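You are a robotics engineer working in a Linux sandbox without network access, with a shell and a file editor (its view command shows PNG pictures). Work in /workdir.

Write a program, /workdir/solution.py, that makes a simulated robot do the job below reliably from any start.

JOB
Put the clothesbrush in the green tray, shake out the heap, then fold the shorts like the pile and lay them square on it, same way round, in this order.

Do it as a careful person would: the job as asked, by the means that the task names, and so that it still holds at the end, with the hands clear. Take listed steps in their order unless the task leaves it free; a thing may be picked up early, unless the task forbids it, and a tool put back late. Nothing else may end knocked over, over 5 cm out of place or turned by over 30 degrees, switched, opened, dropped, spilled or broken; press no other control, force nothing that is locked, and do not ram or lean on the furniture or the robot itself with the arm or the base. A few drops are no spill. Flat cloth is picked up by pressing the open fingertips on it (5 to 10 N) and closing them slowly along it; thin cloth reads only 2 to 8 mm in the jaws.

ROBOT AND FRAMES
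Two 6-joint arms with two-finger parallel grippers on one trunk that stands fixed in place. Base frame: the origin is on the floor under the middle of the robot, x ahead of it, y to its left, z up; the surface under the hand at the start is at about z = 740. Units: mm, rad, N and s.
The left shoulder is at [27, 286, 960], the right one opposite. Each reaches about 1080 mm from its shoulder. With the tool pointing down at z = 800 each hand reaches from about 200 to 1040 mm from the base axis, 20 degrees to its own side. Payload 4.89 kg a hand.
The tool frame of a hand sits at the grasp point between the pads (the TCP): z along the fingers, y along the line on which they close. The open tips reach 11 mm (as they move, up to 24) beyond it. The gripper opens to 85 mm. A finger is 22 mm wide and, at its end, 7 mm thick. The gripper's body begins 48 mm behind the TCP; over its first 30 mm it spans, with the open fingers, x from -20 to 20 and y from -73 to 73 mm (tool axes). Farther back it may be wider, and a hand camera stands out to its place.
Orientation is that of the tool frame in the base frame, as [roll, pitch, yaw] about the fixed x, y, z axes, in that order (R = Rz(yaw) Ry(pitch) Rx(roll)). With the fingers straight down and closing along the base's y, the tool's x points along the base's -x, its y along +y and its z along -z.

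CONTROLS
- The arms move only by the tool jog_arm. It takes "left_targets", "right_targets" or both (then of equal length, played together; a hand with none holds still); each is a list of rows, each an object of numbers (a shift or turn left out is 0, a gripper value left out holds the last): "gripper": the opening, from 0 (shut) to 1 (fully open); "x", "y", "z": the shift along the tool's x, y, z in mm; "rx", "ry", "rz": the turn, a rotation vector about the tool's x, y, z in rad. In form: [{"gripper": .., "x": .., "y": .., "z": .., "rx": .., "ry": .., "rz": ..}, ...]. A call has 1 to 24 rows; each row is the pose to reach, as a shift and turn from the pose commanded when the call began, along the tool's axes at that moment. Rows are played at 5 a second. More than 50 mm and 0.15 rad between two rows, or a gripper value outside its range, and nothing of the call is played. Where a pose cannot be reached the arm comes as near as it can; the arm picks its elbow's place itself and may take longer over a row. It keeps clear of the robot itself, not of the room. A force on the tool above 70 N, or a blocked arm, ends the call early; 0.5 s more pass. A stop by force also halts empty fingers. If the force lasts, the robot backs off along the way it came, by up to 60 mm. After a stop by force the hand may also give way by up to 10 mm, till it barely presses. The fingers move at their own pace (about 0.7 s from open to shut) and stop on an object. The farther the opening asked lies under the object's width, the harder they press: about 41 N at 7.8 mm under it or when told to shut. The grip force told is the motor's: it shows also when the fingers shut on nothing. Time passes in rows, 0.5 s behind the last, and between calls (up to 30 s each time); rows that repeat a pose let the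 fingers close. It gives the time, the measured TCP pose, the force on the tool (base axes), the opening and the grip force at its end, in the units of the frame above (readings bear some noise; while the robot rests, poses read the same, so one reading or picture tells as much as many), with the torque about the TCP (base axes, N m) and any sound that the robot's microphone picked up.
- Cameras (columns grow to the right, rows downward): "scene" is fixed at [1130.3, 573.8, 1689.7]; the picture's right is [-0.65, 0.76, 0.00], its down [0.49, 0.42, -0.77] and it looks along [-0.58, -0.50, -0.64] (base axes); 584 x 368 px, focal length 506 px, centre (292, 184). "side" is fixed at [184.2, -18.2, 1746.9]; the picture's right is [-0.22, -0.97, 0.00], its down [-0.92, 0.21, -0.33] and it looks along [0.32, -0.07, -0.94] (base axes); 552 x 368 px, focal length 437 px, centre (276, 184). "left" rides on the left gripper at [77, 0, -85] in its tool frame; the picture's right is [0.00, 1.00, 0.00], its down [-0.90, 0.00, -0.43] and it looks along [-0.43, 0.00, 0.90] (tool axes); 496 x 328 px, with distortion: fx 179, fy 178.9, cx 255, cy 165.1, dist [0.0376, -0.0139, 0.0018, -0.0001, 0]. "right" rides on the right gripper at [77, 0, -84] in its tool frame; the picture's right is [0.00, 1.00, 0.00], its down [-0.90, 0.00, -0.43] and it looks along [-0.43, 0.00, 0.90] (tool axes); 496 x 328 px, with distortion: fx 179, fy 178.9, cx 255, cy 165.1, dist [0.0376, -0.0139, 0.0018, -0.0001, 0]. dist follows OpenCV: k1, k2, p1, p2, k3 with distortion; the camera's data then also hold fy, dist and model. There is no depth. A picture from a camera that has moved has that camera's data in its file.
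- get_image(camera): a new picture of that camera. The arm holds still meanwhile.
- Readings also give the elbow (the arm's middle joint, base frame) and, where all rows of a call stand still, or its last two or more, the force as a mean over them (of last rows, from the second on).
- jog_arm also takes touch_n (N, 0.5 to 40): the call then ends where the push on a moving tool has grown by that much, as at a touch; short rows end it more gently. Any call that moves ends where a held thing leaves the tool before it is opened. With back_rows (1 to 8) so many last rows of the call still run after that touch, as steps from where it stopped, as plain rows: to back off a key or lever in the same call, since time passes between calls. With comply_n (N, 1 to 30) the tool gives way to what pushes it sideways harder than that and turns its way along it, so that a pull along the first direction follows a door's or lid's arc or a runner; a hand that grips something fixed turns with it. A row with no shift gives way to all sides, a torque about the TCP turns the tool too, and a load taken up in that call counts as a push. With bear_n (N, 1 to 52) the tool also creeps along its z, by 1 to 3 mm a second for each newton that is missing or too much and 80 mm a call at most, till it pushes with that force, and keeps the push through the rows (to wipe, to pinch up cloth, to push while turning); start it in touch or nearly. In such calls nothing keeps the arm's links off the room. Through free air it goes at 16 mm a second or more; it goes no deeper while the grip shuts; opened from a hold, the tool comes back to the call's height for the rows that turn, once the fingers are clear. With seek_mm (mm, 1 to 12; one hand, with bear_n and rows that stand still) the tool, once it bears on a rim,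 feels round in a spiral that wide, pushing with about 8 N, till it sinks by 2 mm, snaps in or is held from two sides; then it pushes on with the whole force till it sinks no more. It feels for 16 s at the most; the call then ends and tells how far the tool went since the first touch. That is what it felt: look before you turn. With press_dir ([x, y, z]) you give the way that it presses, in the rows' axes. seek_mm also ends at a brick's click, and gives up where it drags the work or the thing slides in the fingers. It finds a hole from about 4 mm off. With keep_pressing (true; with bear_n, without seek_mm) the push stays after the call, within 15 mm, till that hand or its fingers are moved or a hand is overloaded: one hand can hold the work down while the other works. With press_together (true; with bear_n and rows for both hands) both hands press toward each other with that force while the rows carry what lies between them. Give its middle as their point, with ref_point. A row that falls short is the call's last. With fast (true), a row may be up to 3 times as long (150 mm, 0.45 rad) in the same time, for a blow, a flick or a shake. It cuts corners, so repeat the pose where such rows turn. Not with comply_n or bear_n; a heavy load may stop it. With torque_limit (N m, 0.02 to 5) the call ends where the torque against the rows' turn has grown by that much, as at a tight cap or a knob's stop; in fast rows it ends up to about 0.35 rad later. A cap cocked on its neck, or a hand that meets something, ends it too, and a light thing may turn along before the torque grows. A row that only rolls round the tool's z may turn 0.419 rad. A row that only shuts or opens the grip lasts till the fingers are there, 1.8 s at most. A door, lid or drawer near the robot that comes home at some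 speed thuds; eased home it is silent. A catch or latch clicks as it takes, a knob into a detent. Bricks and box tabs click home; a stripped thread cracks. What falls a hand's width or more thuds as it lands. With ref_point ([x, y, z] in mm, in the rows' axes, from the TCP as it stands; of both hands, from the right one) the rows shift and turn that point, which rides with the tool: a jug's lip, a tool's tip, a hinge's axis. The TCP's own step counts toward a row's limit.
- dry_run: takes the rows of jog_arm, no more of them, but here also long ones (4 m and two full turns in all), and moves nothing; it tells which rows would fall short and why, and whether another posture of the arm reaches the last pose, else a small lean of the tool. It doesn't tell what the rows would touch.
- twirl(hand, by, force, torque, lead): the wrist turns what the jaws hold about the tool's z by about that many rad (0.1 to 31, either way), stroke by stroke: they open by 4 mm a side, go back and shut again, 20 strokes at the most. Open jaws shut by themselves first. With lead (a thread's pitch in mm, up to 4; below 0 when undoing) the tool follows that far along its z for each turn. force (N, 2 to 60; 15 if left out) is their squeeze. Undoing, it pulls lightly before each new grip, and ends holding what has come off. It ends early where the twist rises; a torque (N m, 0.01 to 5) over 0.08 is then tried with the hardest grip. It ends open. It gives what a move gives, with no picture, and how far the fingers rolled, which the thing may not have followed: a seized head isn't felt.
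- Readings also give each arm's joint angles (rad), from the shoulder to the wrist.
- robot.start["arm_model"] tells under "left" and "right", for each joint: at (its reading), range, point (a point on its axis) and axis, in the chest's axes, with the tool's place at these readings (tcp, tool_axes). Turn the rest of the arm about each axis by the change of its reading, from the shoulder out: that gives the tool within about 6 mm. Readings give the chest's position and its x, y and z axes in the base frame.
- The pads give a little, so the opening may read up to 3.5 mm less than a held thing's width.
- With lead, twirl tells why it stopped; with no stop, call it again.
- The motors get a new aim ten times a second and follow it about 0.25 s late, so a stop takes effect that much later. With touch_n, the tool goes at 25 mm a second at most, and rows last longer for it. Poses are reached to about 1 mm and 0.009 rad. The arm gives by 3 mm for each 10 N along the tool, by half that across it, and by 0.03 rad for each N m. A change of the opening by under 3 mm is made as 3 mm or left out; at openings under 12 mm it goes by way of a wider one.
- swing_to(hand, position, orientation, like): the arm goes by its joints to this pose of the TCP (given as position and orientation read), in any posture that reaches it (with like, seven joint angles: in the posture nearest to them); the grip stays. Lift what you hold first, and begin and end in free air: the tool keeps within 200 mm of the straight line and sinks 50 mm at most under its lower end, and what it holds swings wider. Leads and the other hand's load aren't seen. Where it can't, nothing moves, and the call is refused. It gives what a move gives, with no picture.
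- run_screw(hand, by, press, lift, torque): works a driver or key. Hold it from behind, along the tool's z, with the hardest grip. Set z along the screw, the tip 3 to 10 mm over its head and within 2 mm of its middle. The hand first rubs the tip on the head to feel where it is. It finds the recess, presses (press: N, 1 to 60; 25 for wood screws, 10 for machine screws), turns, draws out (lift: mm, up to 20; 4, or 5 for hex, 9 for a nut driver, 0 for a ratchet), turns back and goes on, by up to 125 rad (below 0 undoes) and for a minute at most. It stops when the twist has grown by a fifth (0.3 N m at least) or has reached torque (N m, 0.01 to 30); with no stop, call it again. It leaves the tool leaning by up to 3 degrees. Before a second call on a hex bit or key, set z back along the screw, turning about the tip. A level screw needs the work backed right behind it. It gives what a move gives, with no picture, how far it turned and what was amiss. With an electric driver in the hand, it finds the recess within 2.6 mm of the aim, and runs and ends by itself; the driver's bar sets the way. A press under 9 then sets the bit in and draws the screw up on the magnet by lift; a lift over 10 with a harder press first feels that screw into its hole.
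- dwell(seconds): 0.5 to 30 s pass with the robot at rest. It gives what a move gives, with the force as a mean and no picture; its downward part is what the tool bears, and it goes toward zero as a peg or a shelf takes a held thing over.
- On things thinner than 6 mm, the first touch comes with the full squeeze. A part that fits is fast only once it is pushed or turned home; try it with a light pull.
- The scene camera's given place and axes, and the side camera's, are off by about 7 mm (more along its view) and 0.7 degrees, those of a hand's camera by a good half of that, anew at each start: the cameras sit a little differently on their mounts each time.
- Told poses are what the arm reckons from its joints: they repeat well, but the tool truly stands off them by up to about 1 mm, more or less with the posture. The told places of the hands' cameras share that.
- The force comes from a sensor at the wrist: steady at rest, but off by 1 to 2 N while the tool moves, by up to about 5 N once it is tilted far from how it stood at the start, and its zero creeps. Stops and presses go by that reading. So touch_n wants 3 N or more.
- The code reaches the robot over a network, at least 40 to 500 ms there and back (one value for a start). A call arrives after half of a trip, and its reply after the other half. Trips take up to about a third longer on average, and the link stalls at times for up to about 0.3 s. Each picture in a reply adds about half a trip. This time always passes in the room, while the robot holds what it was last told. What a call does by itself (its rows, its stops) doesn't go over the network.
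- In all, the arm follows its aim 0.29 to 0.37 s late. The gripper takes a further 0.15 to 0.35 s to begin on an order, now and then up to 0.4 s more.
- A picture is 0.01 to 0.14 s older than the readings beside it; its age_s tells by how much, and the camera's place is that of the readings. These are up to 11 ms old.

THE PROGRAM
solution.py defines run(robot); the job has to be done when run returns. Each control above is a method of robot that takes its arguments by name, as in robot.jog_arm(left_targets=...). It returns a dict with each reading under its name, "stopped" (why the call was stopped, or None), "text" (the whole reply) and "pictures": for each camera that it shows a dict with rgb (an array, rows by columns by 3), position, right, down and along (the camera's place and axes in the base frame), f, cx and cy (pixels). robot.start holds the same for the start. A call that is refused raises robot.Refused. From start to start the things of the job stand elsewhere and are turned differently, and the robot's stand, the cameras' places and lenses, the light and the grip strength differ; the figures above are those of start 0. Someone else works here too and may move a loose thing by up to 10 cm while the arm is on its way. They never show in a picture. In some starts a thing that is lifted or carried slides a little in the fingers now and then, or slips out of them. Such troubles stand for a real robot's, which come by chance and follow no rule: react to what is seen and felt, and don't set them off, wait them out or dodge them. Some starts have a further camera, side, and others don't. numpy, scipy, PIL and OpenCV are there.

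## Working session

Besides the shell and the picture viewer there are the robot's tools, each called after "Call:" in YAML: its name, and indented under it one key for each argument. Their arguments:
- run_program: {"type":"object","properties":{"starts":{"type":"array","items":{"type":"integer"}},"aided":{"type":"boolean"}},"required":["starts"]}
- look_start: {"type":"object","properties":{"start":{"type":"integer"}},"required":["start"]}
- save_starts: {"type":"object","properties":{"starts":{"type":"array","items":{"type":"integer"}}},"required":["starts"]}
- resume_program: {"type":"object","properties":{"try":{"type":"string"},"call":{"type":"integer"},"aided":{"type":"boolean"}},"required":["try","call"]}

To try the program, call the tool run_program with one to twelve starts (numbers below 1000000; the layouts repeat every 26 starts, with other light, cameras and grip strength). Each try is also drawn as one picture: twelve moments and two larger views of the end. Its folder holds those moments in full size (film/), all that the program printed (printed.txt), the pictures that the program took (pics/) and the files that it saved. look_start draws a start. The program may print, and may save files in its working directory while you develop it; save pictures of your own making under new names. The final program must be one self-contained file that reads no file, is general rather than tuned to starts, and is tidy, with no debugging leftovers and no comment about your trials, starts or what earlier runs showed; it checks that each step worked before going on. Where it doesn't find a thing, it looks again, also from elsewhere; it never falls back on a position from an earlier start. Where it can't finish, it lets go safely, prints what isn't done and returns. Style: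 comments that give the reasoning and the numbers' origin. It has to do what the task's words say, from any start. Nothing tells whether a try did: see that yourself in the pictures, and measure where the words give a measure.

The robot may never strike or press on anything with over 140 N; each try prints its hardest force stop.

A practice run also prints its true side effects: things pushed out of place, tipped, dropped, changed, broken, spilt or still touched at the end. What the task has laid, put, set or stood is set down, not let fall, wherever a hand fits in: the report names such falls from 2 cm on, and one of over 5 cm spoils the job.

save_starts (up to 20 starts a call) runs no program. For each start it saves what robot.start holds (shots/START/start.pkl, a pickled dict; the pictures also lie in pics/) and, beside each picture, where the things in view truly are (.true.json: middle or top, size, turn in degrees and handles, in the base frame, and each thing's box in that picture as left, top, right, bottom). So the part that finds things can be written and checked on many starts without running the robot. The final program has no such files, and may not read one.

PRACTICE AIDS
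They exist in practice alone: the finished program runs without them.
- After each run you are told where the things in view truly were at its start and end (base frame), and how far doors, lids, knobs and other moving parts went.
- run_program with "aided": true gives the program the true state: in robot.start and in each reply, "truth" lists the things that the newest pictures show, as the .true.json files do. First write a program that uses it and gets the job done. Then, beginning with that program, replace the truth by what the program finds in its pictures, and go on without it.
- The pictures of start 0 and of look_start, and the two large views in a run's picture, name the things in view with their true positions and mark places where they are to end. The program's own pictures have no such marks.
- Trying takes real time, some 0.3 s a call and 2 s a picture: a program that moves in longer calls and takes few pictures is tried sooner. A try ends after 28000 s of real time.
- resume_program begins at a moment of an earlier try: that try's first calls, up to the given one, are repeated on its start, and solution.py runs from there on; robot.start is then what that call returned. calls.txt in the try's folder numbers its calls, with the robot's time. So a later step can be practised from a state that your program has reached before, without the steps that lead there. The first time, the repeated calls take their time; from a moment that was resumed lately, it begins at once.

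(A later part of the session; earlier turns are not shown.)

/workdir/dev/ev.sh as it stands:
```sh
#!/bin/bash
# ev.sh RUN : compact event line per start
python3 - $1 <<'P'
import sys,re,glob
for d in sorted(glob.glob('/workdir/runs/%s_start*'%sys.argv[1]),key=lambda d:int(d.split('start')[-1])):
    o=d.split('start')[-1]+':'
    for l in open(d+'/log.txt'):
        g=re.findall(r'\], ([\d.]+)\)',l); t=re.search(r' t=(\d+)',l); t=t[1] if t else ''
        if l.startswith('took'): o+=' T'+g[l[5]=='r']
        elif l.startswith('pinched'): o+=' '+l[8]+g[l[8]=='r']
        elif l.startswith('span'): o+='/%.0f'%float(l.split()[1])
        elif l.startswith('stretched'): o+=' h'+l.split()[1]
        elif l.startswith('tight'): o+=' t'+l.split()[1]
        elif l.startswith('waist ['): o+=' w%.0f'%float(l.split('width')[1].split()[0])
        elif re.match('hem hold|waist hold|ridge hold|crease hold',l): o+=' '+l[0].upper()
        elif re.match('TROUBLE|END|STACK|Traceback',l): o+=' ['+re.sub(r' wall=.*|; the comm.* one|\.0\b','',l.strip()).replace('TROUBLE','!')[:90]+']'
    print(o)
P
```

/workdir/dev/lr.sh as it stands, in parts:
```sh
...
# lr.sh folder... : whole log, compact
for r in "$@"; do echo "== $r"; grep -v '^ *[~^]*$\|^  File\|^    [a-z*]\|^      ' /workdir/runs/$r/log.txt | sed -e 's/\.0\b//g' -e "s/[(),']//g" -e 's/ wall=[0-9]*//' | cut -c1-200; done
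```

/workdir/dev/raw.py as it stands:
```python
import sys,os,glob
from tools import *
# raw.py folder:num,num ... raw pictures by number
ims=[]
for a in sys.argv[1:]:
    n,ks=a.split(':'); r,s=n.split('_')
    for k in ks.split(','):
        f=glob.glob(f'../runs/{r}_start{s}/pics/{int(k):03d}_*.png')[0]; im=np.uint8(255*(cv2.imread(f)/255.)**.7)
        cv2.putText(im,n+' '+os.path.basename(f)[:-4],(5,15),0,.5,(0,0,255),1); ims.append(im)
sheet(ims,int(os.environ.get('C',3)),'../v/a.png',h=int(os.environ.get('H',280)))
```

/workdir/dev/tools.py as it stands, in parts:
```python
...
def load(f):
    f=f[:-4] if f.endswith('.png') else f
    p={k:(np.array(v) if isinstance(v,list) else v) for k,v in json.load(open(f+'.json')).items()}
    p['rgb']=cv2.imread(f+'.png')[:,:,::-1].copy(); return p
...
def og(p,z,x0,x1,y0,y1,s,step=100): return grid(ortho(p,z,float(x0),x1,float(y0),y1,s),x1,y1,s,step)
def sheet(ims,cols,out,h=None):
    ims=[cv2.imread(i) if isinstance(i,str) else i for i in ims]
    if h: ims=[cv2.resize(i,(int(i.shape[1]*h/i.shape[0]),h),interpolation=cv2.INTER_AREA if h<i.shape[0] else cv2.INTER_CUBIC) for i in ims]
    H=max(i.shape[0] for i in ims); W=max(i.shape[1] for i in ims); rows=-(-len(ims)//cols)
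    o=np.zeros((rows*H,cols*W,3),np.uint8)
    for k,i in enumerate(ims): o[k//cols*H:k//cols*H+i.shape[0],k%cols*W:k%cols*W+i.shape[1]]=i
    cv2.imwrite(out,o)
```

Call:
run_program:
  starts: [0,1,2,7,8,14,18,24]
  aided: true

```text
start 0: the program ran to its end; ended at 484 s after 237 calls; force stops 0; side effects: none; picture: runs/029_start0/film.png
truly, at the start (base frame, mm): clothesbrush middle [715.0, -83.0, 757.0], turned 73.0 degrees; brush tray top [411.0, -414.0, 744.0], turned 93.0 degrees; blue work shorts middle [562.0, 197.0, 773.0], its own corners (two of the hem, then the upper outer ends) [[514.0, 176.0, 742.0], [627.0, 167.0, 741.0], [616.0, 162.0, 769.0], [571.0, 134.0, 742.0]], the middle of its top edge [655.0, 209.0, 788.0], 21% lying open; folded blue shorts middle [481.0, -135.0, 773.0], turned 90.0 degrees; folded blue shorts middle [490.0, -133.0, 757.0], turned 88.0 degrees; plywood board middle [478.0, -140.0, 744.0], turned 89.0 degrees; green tray middle [411.0, -414.0, 751.0], turned 93.0 degrees
truly, at the end (base frame, mm): clothesbrush middle [408.0, -415.0, 761.0], turned 3.0 degrees; brush tray top [411.0, -414.0, 744.0], turned 93.0 degrees; blue work shorts middle [472.0, 155.0, 757.0], its own corners (two of the hem, then the upper outer ends) [[316.0, -181.0, 757.0], [766.0, 348.0, 744.0], [295.0, 391.0, 756.0], [578.0, 171.0, 747.0]], the middle of its top edge [452.0, 294.0, 741.0], 62% lying open

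start 1: the program ran to its end; ended at 288 s after 157 calls; force stops 0; side effects: none; picture: runs/029_start1/film.png
truly, at the start (base frame, mm): clothesbrush middle [710.0, 10.0, 757.0], turned 92.0 degrees; brush tray top [436.0, -320.0, 744.0], turned 92.0 degrees; blue work shorts middle [574.0, 322.0, 773.0], its own corners (two of the hem, then the upper outer ends) [[622.0, 344.0, 742.0], [509.0, 352.0, 741.0], [520.0, 358.0, 769.0], [566.0, 385.0, 742.0]], the middle of its top edge [481.0, 311.0, 788.0], 21% lying open; folded blue shorts middle [496.0, -60.0, 773.0], turned 90.0 degrees; folded blue shorts middle [504.0, -60.0, 757.0], turned 87.0 degrees; plywood board middle [492.0, -66.0, 744.0], turned 88.0 degrees; green tray middle [436.0, -320.0, 751.0], turned 92.0 degrees
truly, at the end (base frame, mm): clothesbrush middle [435.0, -322.0, 761.0], turned 2.0 degrees; brush tray top [436.0, -320.0, 744.0], turned 92.0 degrees; blue work shorts middle [477.0, 178.0, 762.0], its own corners (two of the hem, then the upper outer ends) [[353.0, 406.0, 752.0], [344.0, 392.0, 763.0], [434.0, -35.0, 797.0], [428.0, -29.0, 782.0]], the middle of its top edge [320.0, 100.0, 761.0], 48% lying open

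start 2: the program ran to its end; ended at 246 s after 120 calls; force stops 0; side effects: none; picture: runs/029_start2/film.png
truly, at the start (base frame, mm): clothesbrush middle [863.0, -130.0, 757.0], turned 89.0 degrees; brush tray top [617.0, -463.0, 744.0], turned 87.0 degrees; blue work shorts middle [712.0, 147.0, 773.0], its own corners (two of the hem, then the upper outer ends) [[664.0, 126.0, 742.0], [777.0, 117.0, 741.0], [766.0, 112.0, 769.0], [721.0, 84.0, 742.0]], the middle of its top edge [805.0, 159.0, 788.0], 21% lying open; folded blue shorts middle [641.0, -182.0, 773.0], turned 88.0 degrees; folded blue shorts middle [649.0, -184.0, 757.0], turned 85.0 degrees; green tray middle [617.0, -463.0, 751.0], turned 87.0 degrees; plywood board middle [637.0, -187.0, 744.0], turned 86.0 degrees
truly, at the end (base frame, mm): clothesbrush middle [614.0, -461.0, 761.0], turned -3.0 degrees; brush tray top [617.0, -463.0, 744.0], turned 87.0 degrees; blue work shorts middle [645.0, -202.0, 791.0], its own corners (two of the hem, then the upper outer ends) [[570.0, -31.0, 788.0], [601.0, -33.0, 783.0], [508.0, -157.0, 814.0], [509.0, -135.0, 799.0]], the middle of its top edge [488.0, -307.0, 785.0], 30% lying open; folded blue shorts middle [641.0, -182.0, 773.0], turned 88.0 degrees; folded blue shorts middle [650.0, -184.0, 757.0], turned 85.0 degrees; plywood board middle [637.0, -187.0, 744.0], turned 86.0 degrees

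start 7: the program ran to its end; ended at 486 s after 214 calls; force stops 0; side effects: none; picture: runs/029_start7/film.png
truly, at the start (base frame, mm): clothesbrush middle [857.0, 26.0, 757.0], turned 89.0 degrees; brush tray top [609.0, -279.0, 744.0], turned 86.0 degrees; blue work shorts middle [709.0, 361.0, 773.0], its own corners (two of the hem, then the upper outer ends) [[700.0, 308.0, 741.0], [817.0, 313.0, 741.0], [831.0, 422.0, 743.0], [682.0, 449.0, 743.0]], the middle of its top edge [787.0, 377.0, 741.0], 18% lying open; folded blue shorts middle [648.0, 12.0, 773.0], turned 90.0 degrees; folded blue shorts middle [656.0, 13.0, 757.0], turned 87.0 degrees; plywood board middle [644.0, 6.0, 744.0], turned 89.0 degrees; green tray middle [609.0, -279.0, 751.0], turned 86.0 degrees
truly, at the end (base frame, mm): clothesbrush middle [608.0, -283.0, 761.0], turned -4.0 degrees; brush tray top [609.0, -279.0, 744.0], turned 86.0 degrees; blue work shorts middle [626.0, 117.0, 774.0], its own corners (two of the hem, then the upper outer ends) [[504.0, 383.0, 744.0], [429.0, 167.0, 658.0], [607.0, 34.0, 787.0], [594.0, 16.0, 788.0]], the middle of its top edge [745.0, 33.0, 802.0], 51% lying open

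start 8: the program ran to its end; ended at 490 s after 246 calls; force stops 0; side effects: none; picture: runs/029_start8/film.png
truly, at the start (base frame, mm): clothesbrush middle [716.0, 100.0, 757.0], turned 78.0 degrees; brush tray top [441.0, -223.0, 744.0], turned 74.0 degrees; blue work shorts middle [562.0, 348.0, 773.0], its own corners (two of the hem, then the upper outer ends) [[514.0, 326.0, 742.0], [627.0, 317.0, 741.0], [616.0, 312.0, 769.0], [570.0, 285.0, 742.0]], the middle of its top edge [655.0, 359.0, 788.0], 21% lying open; folded blue shorts middle [473.0, 55.0, 773.0], turned 91.0 degrees; folded blue shorts middle [481.0, 57.0, 757.0], turned 89.0 degrees; plywood board middle [469.0, 49.0, 744.0], turned 90.0 degrees; green tray middle [441.0, -223.0, 751.0], turned 74.0 degrees
truly, at the end (base frame, mm): clothesbrush middle [441.0, -221.0, 761.0], turned -17.0 degrees; brush tray top [441.0, -223.0, 744.0], turned 74.0 degrees; blue work shorts middle [473.0, 266.0, 762.0], its own corners (two of the hem, then the upper outer ends) [[280.0, 412.0, 667.0], [359.0, 520.0, 756.0], [464.0, 66.0, 790.0], [457.0, 38.0, 796.0]], the middle of its top edge [620.0, 53.0, 786.0], 56% lying open

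start 14: the program ran to its end; ended at 221 s after 118 calls; force stops 0; side effects: none; picture: runs/029_start14/film.png
truly, at the start (base frame, mm): clothesbrush middle [712.0, -119.0, 757.0], turned 95.0 degrees; brush tray top [447.0, -485.0, 744.0], turned 76.0 degrees; blue work shorts middle [577.0, 159.0, 773.0], its own corners (two of the hem, then the upper outer ends) [[586.0, 211.0, 741.0], [469.0, 206.0, 741.0], [455.0, 98.0, 743.0], [604.0, 71.0, 743.0]], the middle of its top edge [499.0, 143.0, 741.0], 18% lying open; folded blue shorts middle [493.0, -197.0, 773.0], turned 87.0 degrees; folded blue shorts middle [502.0, -200.0, 757.0], turned 84.0 degrees; plywood board middle [489.0, -203.0, 744.0], turned 86.0 degrees; green tray middle [447.0, -485.0, 751.0], turned 76.0 degrees
truly, at the end (base frame, mm): clothesbrush middle [448.0, -485.0, 761.0], turned -14.0 degrees; brush tray top [447.0, -485.0, 744.0], turned 76.0 degrees; blue work shorts middle [497.0, -225.0, 792.0], its own corners (two of the hem, then the upper outer ends) [[447.0, -47.0, 783.0], [418.0, -65.0, 781.0], [350.0, -177.0, 800.0], [371.0, -183.0, 818.0]], the middle of its top edge [351.0, -351.0, 789.0], 30% lying open; folded blue shorts middle [494.0, -197.0, 773.0], turned 87.0 degrees; folded blue shorts middle [502.0, -200.0, 757.0], turned 84.0 degrees; plywood board middle [489.0, -202.0, 744.0], turned 86.0 degrees

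start 18: the program ran to its end; ended at 691 s after 290 calls; force stops 0; side effects: none; picture: runs/029_start18/film.png
truly, at the start (base frame, mm): clothesbrush middle [836.0, 109.0, 757.0], turned 124.0 degrees; brush tray top [898.0, -299.0, 744.0], turned 113.0 degrees; blue work shorts middle [531.0, 209.0, 773.0], its own corners (two of the hem, then the upper outer ends) [[550.0, 259.0, 742.0], [464.0, 185.0, 741.0], [468.0, 196.0, 769.0], [481.0, 248.0, 742.0]], the middle of its top edge [474.0, 136.0, 788.0], 21% lying open; folded blue shorts middle [695.0, -79.0, 773.0], turned 132.0 degrees; folded blue shorts middle [703.0, -75.0, 757.0], turned 130.0 degrees; plywood board middle [695.0, -86.0, 744.0], turned 131.0 degrees
truly, at the end (base frame, mm): clothesbrush middle [911.0, -293.0, 761.0], turned -158.0 degrees; brush tray top [898.0, -299.0, 744.0], turned 113.0 degrees; blue work shorts middle [722.0, 197.0, 769.0], its own corners (two of the hem, then the upper outer ends) [[779.0, 282.0, 761.0], [760.0, 302.0, 741.0], [779.0, 277.0, 765.0], [740.0, 161.0, 741.0]], the middle of its top edge [673.0, 173.0, 741.0], 17% lying open; folded blue shorts middle [698.0, -78.0, 773.0], turned 132.0 degrees; plywood board middle [696.0, -86.0, 744.0], turned 131.0 degrees; folded blue shorts middle [704.0, -74.0, 757.0], turned 130.0 degrees

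start 24: the program ran to its end; ended at 276 s after 157 calls; force stops 0; side effects: none; picture: runs/029_start24/film.png
truly, at the start (base frame, mm): clothesbrush middle [698.0, -114.0, 757.0], turned 90.0 degrees; brush tray top [422.0, -475.0, 744.0], turned 98.0 degrees; blue work shorts middle [544.0, 242.0, 741.0], its own corners (two of the hem, then the upper outer ends) [[745.0, 23.0, 742.0], [749.0, 34.0, 748.0], [298.0, 233.0, 751.0], [296.0, 228.0, 745.0]], the middle of its top edge [332.0, 390.0, 682.0], 50% lying open; folded blue shorts middle [490.0, -198.0, 773.0], turned 94.0 degrees; folded blue shorts middle [497.0, -198.0, 757.0], turned 91.0 degrees; plywood board middle [486.0, -204.0, 744.0], turned 93.0 degrees; green tray middle [422.0, -475.0, 751.0], turned 98.0 degrees
truly, at the end (base frame, mm): clothesbrush middle [418.0, -478.0, 761.0], turned 8.0 degrees; brush tray top [422.0, -475.0, 744.0], turned 98.0 degrees; blue work shorts middle [720.0, -6.0, 772.0], its own corners (two of the hem, then the upper outer ends) [[706.0, -25.0, 800.0], [695.0, -22.0, 795.0], [695.0, 17.0, 741.0], [653.0, -46.0, 741.0]], the middle of its top edge [743.0, 5.0, 741.0], 13% lying open; folded blue shorts middle [490.0, -198.0, 773.0], turned 94.0 degrees; folded blue shorts middle [497.0, -198.0, 757.0], turned 91.0 degrees; plywood board middle [486.0, -204.0, 744.0], turned 93.0 degrees; green tray middle [422.0, -475.0, 751.0], turned 98.0 degrees
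```

```bash
cd /workdir/dev; ./ev.sh 029; S=o R=330 H=270 C=5 python3 pick.py 029 0,1,2,7,8,14,18,24 W
```

```text
0: l7.2 T33.9 T2.4/533 T3.5/679 H w344 l4.5 r5.6 h151 W w323 l41.3 l4.0 r8.3 t3 R r7.7 l7.2 t2 C [STACK over [17, 9, -4, 0] rough 8.21] [! the shorts do not lie square on the pile t=280] l6.4 T3.2/299 T4.8/475 T4.0/481 T1.6/532 T2.4/680 H w258 [! the waist does not lie open t=477] [END the waist does not lie open t=477]
1: l9.1 T2.1/560 T4.0/674 H w175 [! the waist does not lie open t=111] l7.6 T2.5/598 T2.1/692 H w354 l6.8 r6.5 h160 W w333 l39.1 l4.8 r6.5 t3 R [! the halves do not lie on each other t=283] [END the halves do not lie on each other t=283]
2: l7.6 T2.4/529 T2.4/664 H w368 l8.1 r3.5 h164 W w354 l25.1 l3.5 r7.6 t2 R r7.3 l7.3 t2 C [STACK over [3, 1, 4, 0] rough 9.28] [END None t=245]
7: l7.6 T2.5/330 T3.1/675 H w374 l4.8 r4.5 h164 W w348 l49.3 l8.1 r7.6 t3 R [! the halves do not lie on each other t=225] l4.5 T1.7/633 T2.5/694 H w406 l3.1 r6.4 h164 W w355 [! inner the legs do not lie side by side] w355 l6.4 r6.7 h164 W w372 l28.8 l3.1 r8.7 t2 R [! the halves do not lie on each other t=479] [END the halves do not lie on each other t=479]
8: l3.9 T0.0 T0.0 T2.0/577 T1.7/668 H w369 l3.6 r4.8 h163 W w352 l25.5 l2.5 r4.5 t1 R [! the halves do not lie on each other t=227] l2.5 T2.8/505 T1.1 T2.8/671 H w358 l3.6 r4.8 h161 W w349 l24.4 l0.3 [! inner the left hand does not hold both legs] w349 l3.6 r4.5 h155 W w348 l39.5 l2.5 r5.9 t1 R [! the halves do not lie on each other t=484] [END the halves do not lie on each other t=484]
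14: l6.8 T2.3/554 T1.6/669 H w367 l7.5 r4.0 h164 W w349 l49.1 l3.6 r7.2 t2 R r8.8 l9.6 t1 C [STACK over [7, 7, -2, -10] rough 24.31] [END None t=221]
18: l9.8 T2.0/554 T0.8 T1.6/683 H w363 l4.7 r10.9 h158 W w342 l48.0 l4.7 [! inner the arms would meet near [414.  -5. 758.] [723. 231. 842.]] w345 l6.2 r8.2 h157 W w336 l49.5 l3.9 [! inner the arms would meet near [405.   1. 758.] [720. 229. 803.]] w339 l4.7 r4.7 h150 W w331 l56.6 l3.9 [! inner the arms would meet near [410.  -3. 758.] [721. 228. 842.]] [! the arms would meet near [410.  -3. 758.] [721. 228. 842.] t=352] T5.9 T3.5/469 T2.0/635 T2.3/703 H w338 l4.3 r4.7 h151 W w330 l47.6 l3.9 [! inner the arms would meet near [407.  -1. 758.] [719. 230. 803.]] w335 l6.6 r4.7 h150 W w328 l60.8 l6.2 [! inner the arms would meet near [408.  -4. 759.] [720. 227. 842.]] w331 l4.7 r7.0 h150 W w327 l68.2 l6.6 [! inner the arms would meet near [412.  -2. 759.] [724. 229. 842.]] [! the arms would meet near [412.  -2. 759.] [724. 229. 842.] t=674] [END the arms would meet near [412.  -2. 759.] [724. 229. 842.] t=674]
24: l7.2 T6.0 T6.3 T6.3 T6.9 T6.3 [! the hanging tip was missed t=160] T6.3 T6.0 T6.9 T7.5 T6.3 [! the hanging tip was missed t=259] [END the hanging tip was missed t=259]
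```

View /workdir/v/a.png

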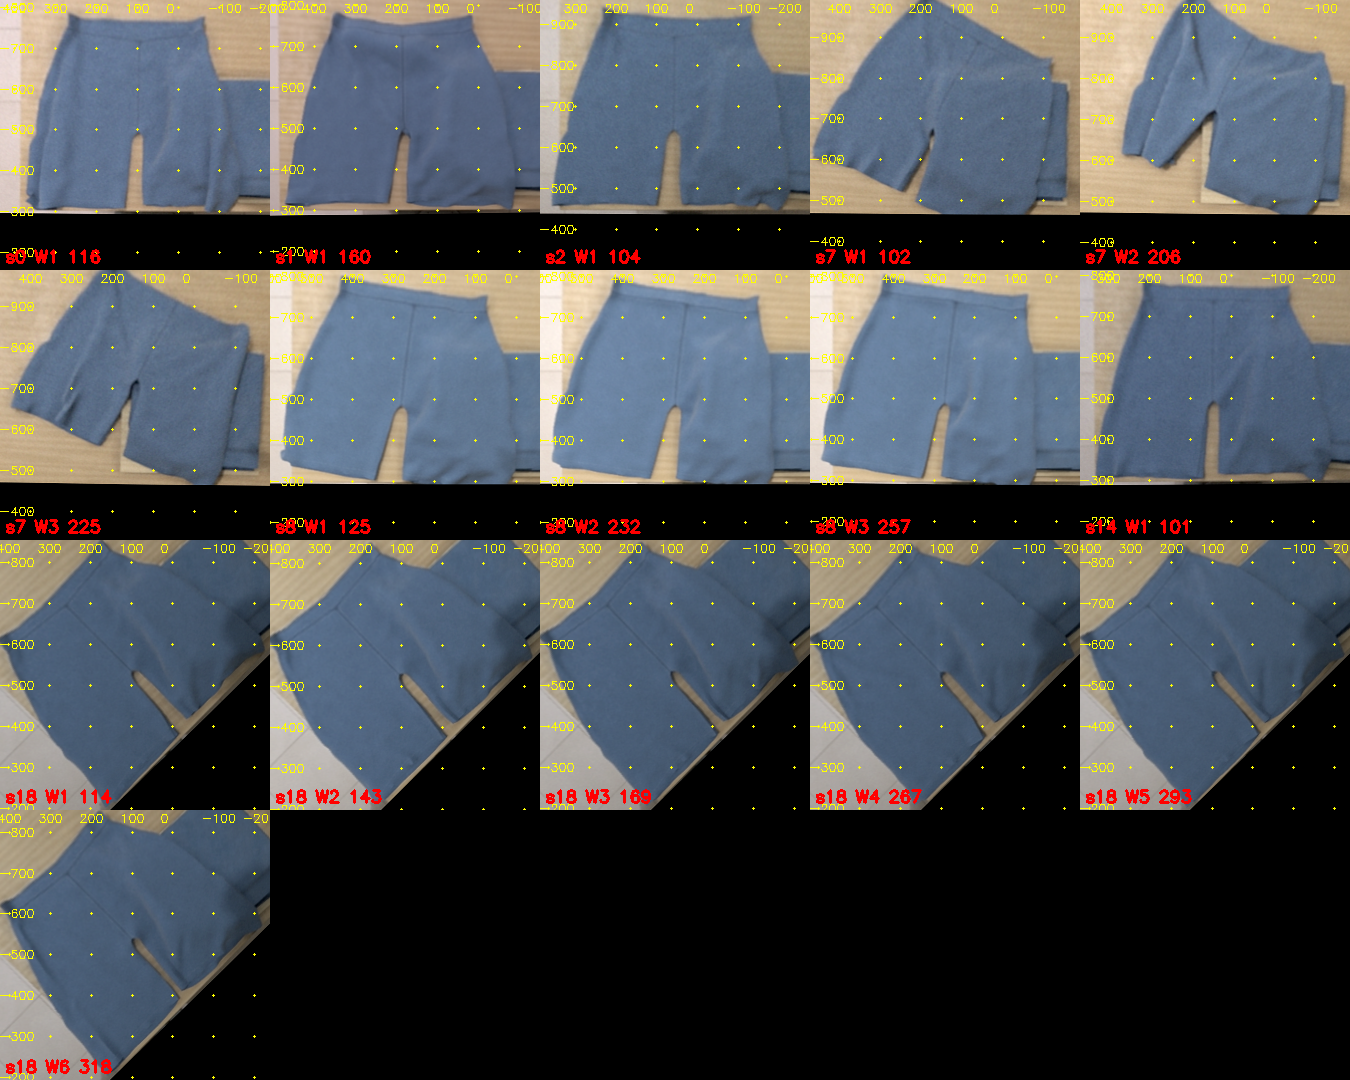

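```bash
cd /workdir/dev; S=so R=330 H=250 C=4 python3 pick.py 029 1,7,8,14 R; for s in 0 1 2 7 8 14; do echo == $s; grep -A1 -E '^half|^STACK' ../runs/029_start$s/log.txt | grep -v '^--' | sed -e 's/\.0\b//g' -e "s/[(),']//g" | cut -c1-170;  grep -E '^between|  gap' ../runs/029_start$s/log.txt | sed -e 's/\.0\b//g' -e 's/np.float64//g' -e "s/[(),']//g" | tr '\n' ';' | cut -c1-400; echo; done
```

```text
== 0
half [194 194 197 196 196 196 196 199 201 201 204] slope 2.64 crease -14.24 sides [[-2 266] [7 288] [10 297] [13 299]]
   TRUE [[191 274 755] [203 293 768] [-251 167 798] [-241 159 797] [-255 -7 785]] open 0.48 top 818
STACK over [17 9 -4 0] rough 8.21
   TRUE [[-72 117 799] [-67 150 788] [-130 20 784] [-146 -8 791] [-137 -151 805]] open 0.32 top 813
  gap 430 [-5 44];between [39 242] 44 off board 70.05 A [439 241];

== 1
half [183 186 187 190 190 190 193 193 197 200 203] slope 5.02 crease -26.2 sides [[14 262] [31 282] [28 293] [25 300]]
   TRUE [[204 293 752] [190 301 763] [-229 177 797] [-223 184 782] [-103 301 761]] open 0.48 top 815
  gap 430 [];  gap 420 [6 46];between [37 260] 46 off board 83.05 A [427 245];

== 2
half [190 193 193 196 196 196 199 199 202 202 205] slope 3.89 crease -17.82 sides [[-10 258] [9 277] [13 287] [13 291]]
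   TRUE [[208 289 745] [195 280 763] [-256 149 811] [-239 166 798] [-252 -3 784]] open 0.47 top 820
STACK over [3 1 4 0] rough 9.28
   TRUE [[-80 146 788] [-49 146 783] [-133 15 814] [-134 37 799] [-142 -136 785]] open 0.3 top 822
  gap 430 [-3 60];between [43 251] 60 off board 69.98 A [443 235];

== 7
half [188 188 191 190 193 196 196 199 201 201 204] slope 4.86 crease -22.52 sides [[25 342] [43 342] [31 287] [26 289]]
   TRUE [[37 363 653] [207 281 754] [-249 151 792] [-244 147 801] [-242 -19 789]] open 0.54 top 842
half [131 134 134 136 139 139 142 142 144 144 147] slope 4.39 crease -77.2 sides [[22 341] [38 315] [32 289] [28 297]]
   TRUE [[203 295 744] [-18 351 658] [-136 162 787] [-155 174 788] [-125 25 802]] open 0.51 top 825
  gap 430 [-25 36];between [82 217] 36 off board 46.62 A [448 55];  gap 430 [];  gap 420 [];  gap 410 [];  gap 400 [];  gap 390 [];  gap 380 [];  gap 430 [];  gap 420 [];  gap 410 [];  gap 400 [];  gap 390 [];  gap 380 [-16 58];between [118 190] 58 off board 18.87 A [442 56];

== 8
half [212 209 208 208 208 208 205 202 202 201 198] slope -3.44 crease 9.58 sides [[26 353] [29 350] [23 332] [21 288]]
   TRUE [[85 344 685] [165 286 755] [-266 161 788] [-272 174 797] [-274 7 785]] open 0.55 top 824
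half [206 203 202 202 202 202 202 202 202 204 207] slope 0.31 crease -2.7 sides [[28 350] [29 347] [18 342] [10 280]]
   TRUE [[89 350 667] [198 273 756] [-254 162 790] [-282 169 796] [-265 6 786]] open 0.56 top 819
  gap 430 [0 58];between [46 247] 58 off board 78.25 A [443 198];  gap 430 [-7 60];between [41 238] 60 off board 69.39 A [439 195];  gap 430 [-2 42];between [46 242] 42 off board 73.65 A [444 198];

== 14
half [192 192 193 193 193 193 193 193 197 200 203] slope 2.53 crease -16.96 sides [[-1 258] [14 278] [19 292] [21 300]]
   TRUE [[212 282 757] [201 290 744] [-249 168 801] [-242 159 822] [-262 -4 789]] open 0.47 top 827
STACK over [7 7 -2 -10] rough 24.31
   TRUE [[-58 147 783] [-85 126 781] [-144 9 800] [-122 5 818] [-128 -164 789]] open 0.3 top 822
  gap 430 [-4 34];between [46 248] 34 off board 65.2 A [445 234];
```

View /workdir/v/a.png

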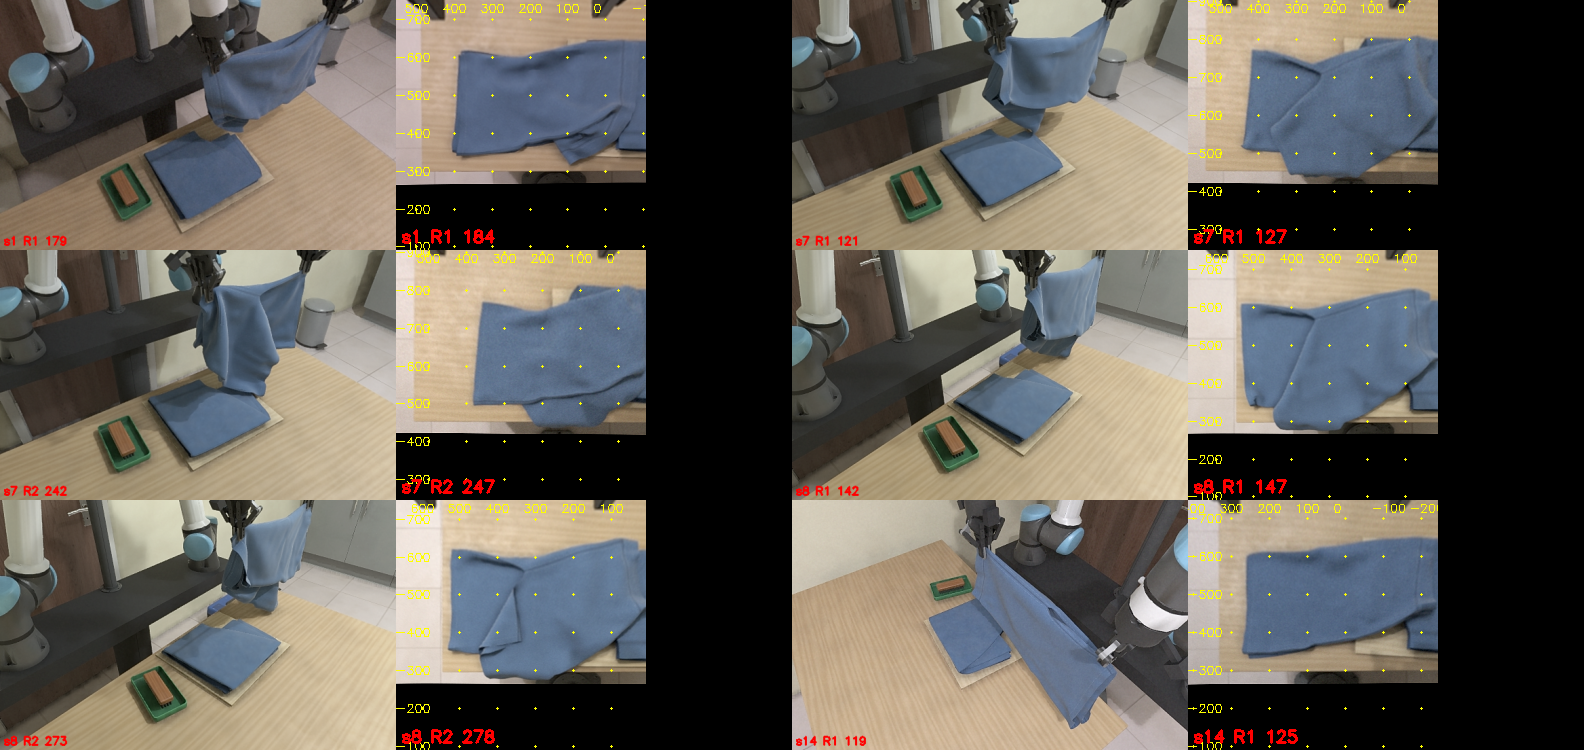

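```bash
cd /workdir/dev; for s in 8 14 1 7; do echo == $s; grep -A12 -E '^between' ../runs/029_start$s/log.txt | grep -E 'pinched|pull|lifted|stopped' | sed -e 's/\.0\b//g' -e "s/[(),']//g" -e 's/ wall=[0-9]*//' | cut -c1-110 | head -7; done; for s in 0 1 2 8 14; do grep -B3 -E '^  gap 430' ../runs/029_start$s/log.txt | grep -E '^waist|TRUE' | sed -e 's/\.0\b//g' -e "s/[(),']//g" | head -2; done; grep -E 'tip|took' ../runs/029_start24/log.txt | head -4 | cut -c1-120;  python3 raw.py 029_24:45,54 029_1:$(ls ../runs/029_start1/pics | grep -A3 -m1 '0[5-9]._scene.png' | grep left.png | head -1 | cut -c1-3) 2>&1 | tail -1; ls ../runs/029_start24/pics | grep png | tr '\n' ' ' | cut -c1-420; echo; ls ../runs/029_start1/pics | grep png | tr '\n' ' ' | cut -c1-520
```

```text
== 8
pinched left t=184 l [345 308 766] [0.2 0.6 4] 25.5 r [380 -469 1181] [0.6 0.7 0.1] 85.1
pinched left t=199 l [345 305 766] [-4.8 -0.1 22.7] 2.5 r [380 -469 1181] [-0.8 0.4 0] 85.1
pinched right t=209 l [344 306 767] [-0.4 0.2 1.8] 2.5 r [745 255 769] [-3.3 0.3 13] 4.5
  pull 0.4 409.38
  pull 2.38 413.1
lifted t=212 l [340 306 887] [2.3 0.3 -0.7] 2.5 r [749 254 883] [-3.3 0.4 -1.8] 4.5
pinched left t=383 l [340 297 767] [1.1 -0.6 4] 24.4 r [380 -469 1182] [1 -0.3 1] 85.1
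== 14
pinched left t=144 l [346 51 763] [0 0.1 14.4] 49.1 r [379 -468 1181] [-0.1 -0.2 0.3] 85.2
pinched left t=154 l [345 48 766] [1.8 -1.8 10.9] 3.6 r [380 -468 1181] [-0.1 -0.4 0.1] 85.2
pinched right t=167 l [345 48 766] [2.7 -1.6 9.6] 3.6 r [744 40 767] [-2.1 -0.1 10.4] 7.2
  pull 0.6 404.63
  pull 1.3 408.83
  pull 2.8 412.92
lifted t=171 l [338 50 884] [2 0.3 -0.8] 3.6 r [750 40 883] [-2.6 -0.3 -0.9] 6.8
== 1
pinched left t=235 l [337 198 765] [1.9 -1.4 5] 39.1 r [382 -471 1181] [0.3 -0.6 0] 85.1
pinched left t=248 l [337 197 767] [0.9 -0.1 2.1] 4.8 r [383 -471 1181] [-0.1 -0.1 0.3] 85.1
pinched right t=262 l [336 197 767] [0.8 -0.3 -0.3] 4.8 r [730 184 767] [0.2 -0.9 5.2] 6.5
  pull 0.6 398.73
  pull 1.1 403.15
  pull 1.09 408.01
  pull 2.41 411.83
== 7
pinched left t=177 l [534 222 763] [-0.5 0.4 13.6] 49.3 r [380 -470 1179] [-0.4 -0.2 0.3] 85.1
pinched left t=189 l [534 221 767] [1.9 1.6 9.5] 8.1 r [380 -470 1179] [0.2 -0.3 0.6] 85.1
pinched right t=203 l [534 221 767] [2.3 1 9.4] 3.1 r [898 57 769] [-3 0.7 10.2] 7.6
  pull -0.15 405.22
  pull 0.62 409.27
  pull 1.66 415.17
  pull 2.02 418.58
waist [479 402] [474 79] width 323.08 edge [-4 -6 -7 -5 -4]
   TRUE [[22 493 760] [8 9 749] [470 79 741] [470 405 757] [478 239 741]] open 0.83 top 811
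waist [483 410] [476 78] width 332.63 edge [-5 -15 -22 -14 -6]
   TRUE [[20 529 753] [9 -20 750] [467 78 741] [484 406 741] [399 252 741]] open 0.86 top 796
waist [492 410] [475 56] width 353.98 edge [-6 -11 -11 -8 -5]
   TRUE [[17 537 753] [12 -14 752] [479 57 747] [481 410 760] [481 245 741]] open 0.9 top 796
waist [498 369] [455 20] width 351.89 edge [-8 -6 -4 -3 1]
   TRUE [[-14 -22 739] [68 511 712] [496 359 751] [442 16 756] [474 180 742]] open 0.9 top 791
waist [490 406] [474 58] width 348.84 edge [-2 -4 -7 -6 -6]
   TRUE [[8 -18 753] [18 524 750] [488 407 747] [474 58 754] [487 237 742]] open 0.9 top 790
heap tip [735.0, 33.0, 752.0] [-0.57, 0.82, 0.0]
  tip 72.7 [752.0, 11.0, 1192.0] true 3 [768.0, 118.0, 1276.0]
took right t=82 wall=332 ('l', [720, 0, 1660], [3.0, -1.1, -0.1], 7.2) ('r', [746, 10, 1207], [-2.0, 7.8, -5.4], 6.0)
  tip 94.5 [735.0, 6.0, 1192.0] true 3 [774.0, 113.0, 1276.0]
IndexError: list index out of range
000_left.png 000_right.png 000_scene.png 000_side.png 002_left.png 003_right.png 006_right.png 008_right.png 015_right.png 016_right.png 022_right.png 025_left.png 033_right.png 037_right.png 040_right.png 041_right.png 043_right.png 046_right.png 052_right.png 055_right.png 056_right.png 057_right.png 059_right.png 062_right.png 068_right.png 071_right.png 072_right.png 074_right.png 076_right.png 083_right.png 085_

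000_left.png 000_right.png 000_scene.png 000_side.png 002_left.png 003_right.png 006_right.png 008_right.png 015_right.png 016_right.png 022_right.png 024_left.png 033_right.png 037_right.png 039_right.png 040_right.png 042_right.png 044_right.png 054_left.png 057_left.png 058_left.png 060_left.png 062_left.png 075_scene.png 080_left.png 081_right.png 083_left.png 088_left.png 089_right.png 091_left.png 099_right.png 103_right.png 105_right.png 106_right.png 108_right.png 111_right.png 120_left.png 122_left.png 123
```

```bash
cd /workdir/dev; for s in 1 0 2 14; do echo == $s; grep -A1 -E '^waist|^stretched' ../runs/029_start$s/log.txt | grep -E '^waist \[|TRUE|stretched' | sed -e 's/\.0\b//g' -e "s/[(),']//g" -e 's/ wall=[0-9]*//' | cut -c1-120| tail -$((s==1?6:8)) | head -6; done; S=so R=380 H=260 C=4 python3 pick.py 029 1,0:2 HW
```

```text
== 1
waist [468 401] [459 48] width 353.56 edge [-5 -9 -13 -2 6]
   TRUE [[26 482 755] [28 -61 777] [449 47 741] [477 393 741] [399 226 742]] open 0.64 top 805
stretched 160 t=210 l [497 284 1329] [-0.6 -3.4 -1.6] 4.4 r [501 -45 1329] [-0.4 4.3 -1.4] 6.8
   TRUE [[111 446 887] [54 -75 877] [210 27 1304] [223 340 1304] [216 193 1214]] open 0.27 top 1328
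waist [483 410] [476 78] width 332.63 edge [-5 -15 -22 -14 -6]
   TRUE [[20 529 753] [9 -20 750] [467 78 741] [484 406 741] [399 252 741]] open 0.86 top 796
== 0
waist [462 392] [428 50] width 344.43 edge [-0 2 2 2 -1]
   TRUE [[21 520 755] [34 -62 771] [414 57 741] [457 396 757] [453 215 741]] open 0.71 top 807
stretched 151 t=162 l [500 202 1328] [0.4 -2.8 -1.2] 4.5 r [497 -108 1327] [1.7 2.3 -2.1] 4.8
   TRUE [[123 392 879] [120 -57 865] [208 34 1306] [204 333 1319] [217 179 1283]] open 0.2 top 1334
waist [479 402] [474 79] width 323.08 edge [-4 -6 -7 -5 -4]
   TRUE [[22 493 760] [8 9 749] [470 79 741] [470 405 757] [478 239 741]] open 0.83 top 811
== 2
waist [428 395] [407 28] width 367.79 edge [2 8 7 6 4]
   TRUE [[34 546 738] [34 -79 759] [412 22 747] [428 398 758] [432 217 742]] open 0.68 top 803
stretched 164 t=137 l [645 168 1330] [0.5 -2.8 -1.9] 4.1 r [645 -167 1330] [0.1 1.8 -1.3] 3.2
   TRUE [[77 373 878] [75 -118 905] [220 20 1313] [208 346 1323] [223 197 1259]] open 0.32 top 1338
waist [492 410] [475 56] width 353.98 edge [-6 -11 -11 -8 -5]
   TRUE [[17 537 753] [12 -14 752] [479 57 747] [481 410 760] [481 245 741]] open 0.9 top 796
== 14
waist [487 370] [429 7] width 366.86 edge [-1 5 7 7 6]
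   TRUE [[45 -69 788] [101 514 765] [492 377 749] [426 3 752] [473 185 742]] open 0.68 top 804
stretched 164 t=122 l [498 151 1331] [1.7 -1.7 -2.2] 2.9 r [500 -184 1330] [-0.7 1 -1.2] 4
   TRUE [[-21 -57 911] [6 411 896] [218 342 1314] [212 15 1324] [225 181 1308]] open 0.45 top 1333
waist [490 406] [474 58] width 348.84 edge [-2 -4 -7 -6 -6]
   TRUE [[8 -18 753] [18 524 750] [488 407 747] [474 58 754] [487 237 742]] open 0.9 top 790
```

View /workdir/v/a.png

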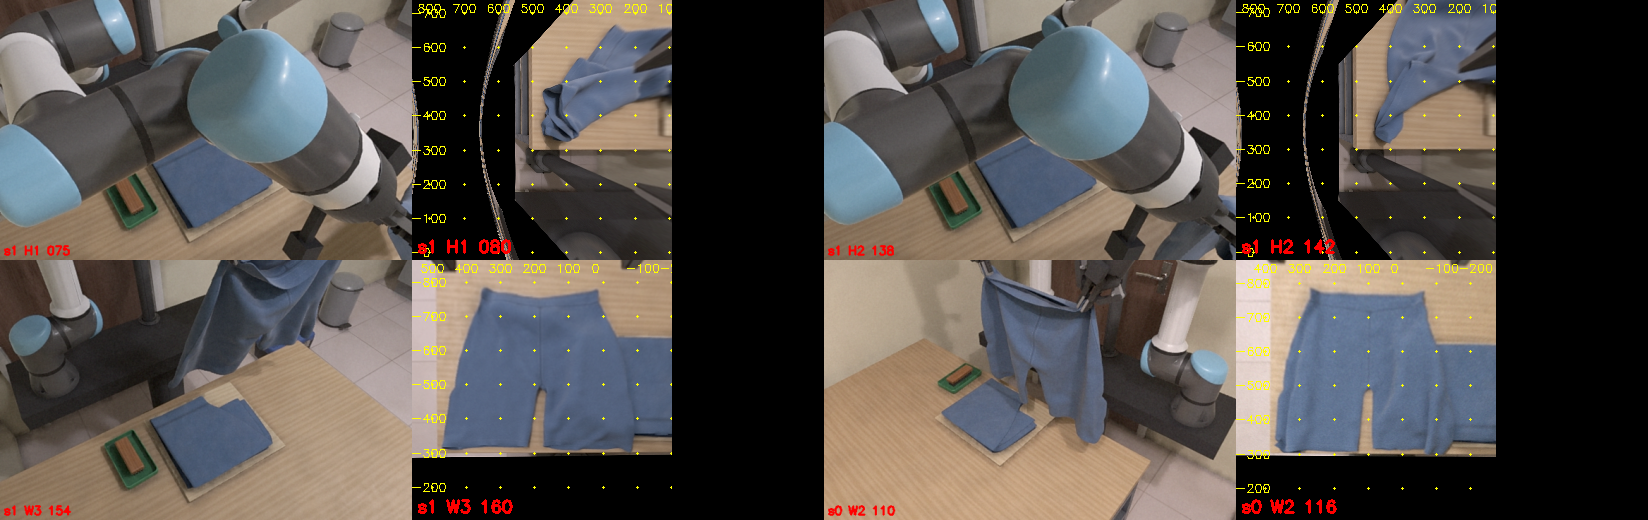

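```bash
cd /workdir/dev; S=o R=215 Z=790 H=400 C=3 python3 pick.py 029 0,2,14 S; cp ../v/a.png ../v/b.png; S=o R=290 Z=760 H=400 C=3 python3 pick.py 029 0,2,14 R;  python3 -c "
from tools import *
sheet(['../v/b.png','../v/a.png'],1,'../v/a.png')"
```

```text
(no output)
```

View /workdir/v/a.png

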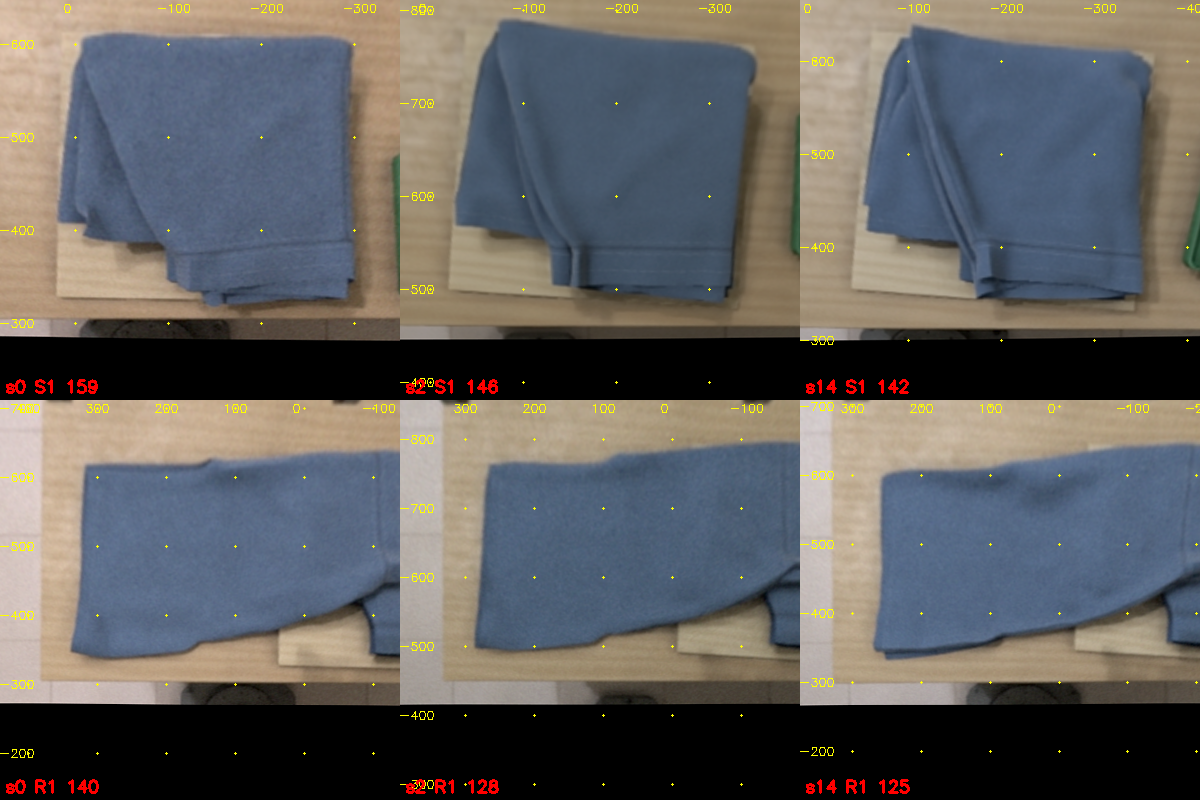

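```bash
cd /workdir/dev; python3 - <<'E'
from tools import *
ims=[]
for run,s,n,c in (('029',14,101,(770,-140)),('029',14,101,(785,205)),('029',14,127,(455,-185)),('029',14,142,(375,-180)),('029',2,104,(930,-110)),('029',2,104,(940,240)),('029',2,130,(620,-160)),('029',2,146,(520,-150))):
    f=glob.glob(f'../runs/{run}_start{s}/pics/{n:03d}_*.png')[0]; z=745 if n<110 else 800
    im=og(load(f),z,c[0]-90,c[0]+90,c[1]-90,c[1]+90,.65,1000); im=np.uint8(np.clip((im.astype(float)-25)*2,0,255)); ims.append(im)
sheet(ims,4,'../v/a.png')
E
```

```text
(no output)
```

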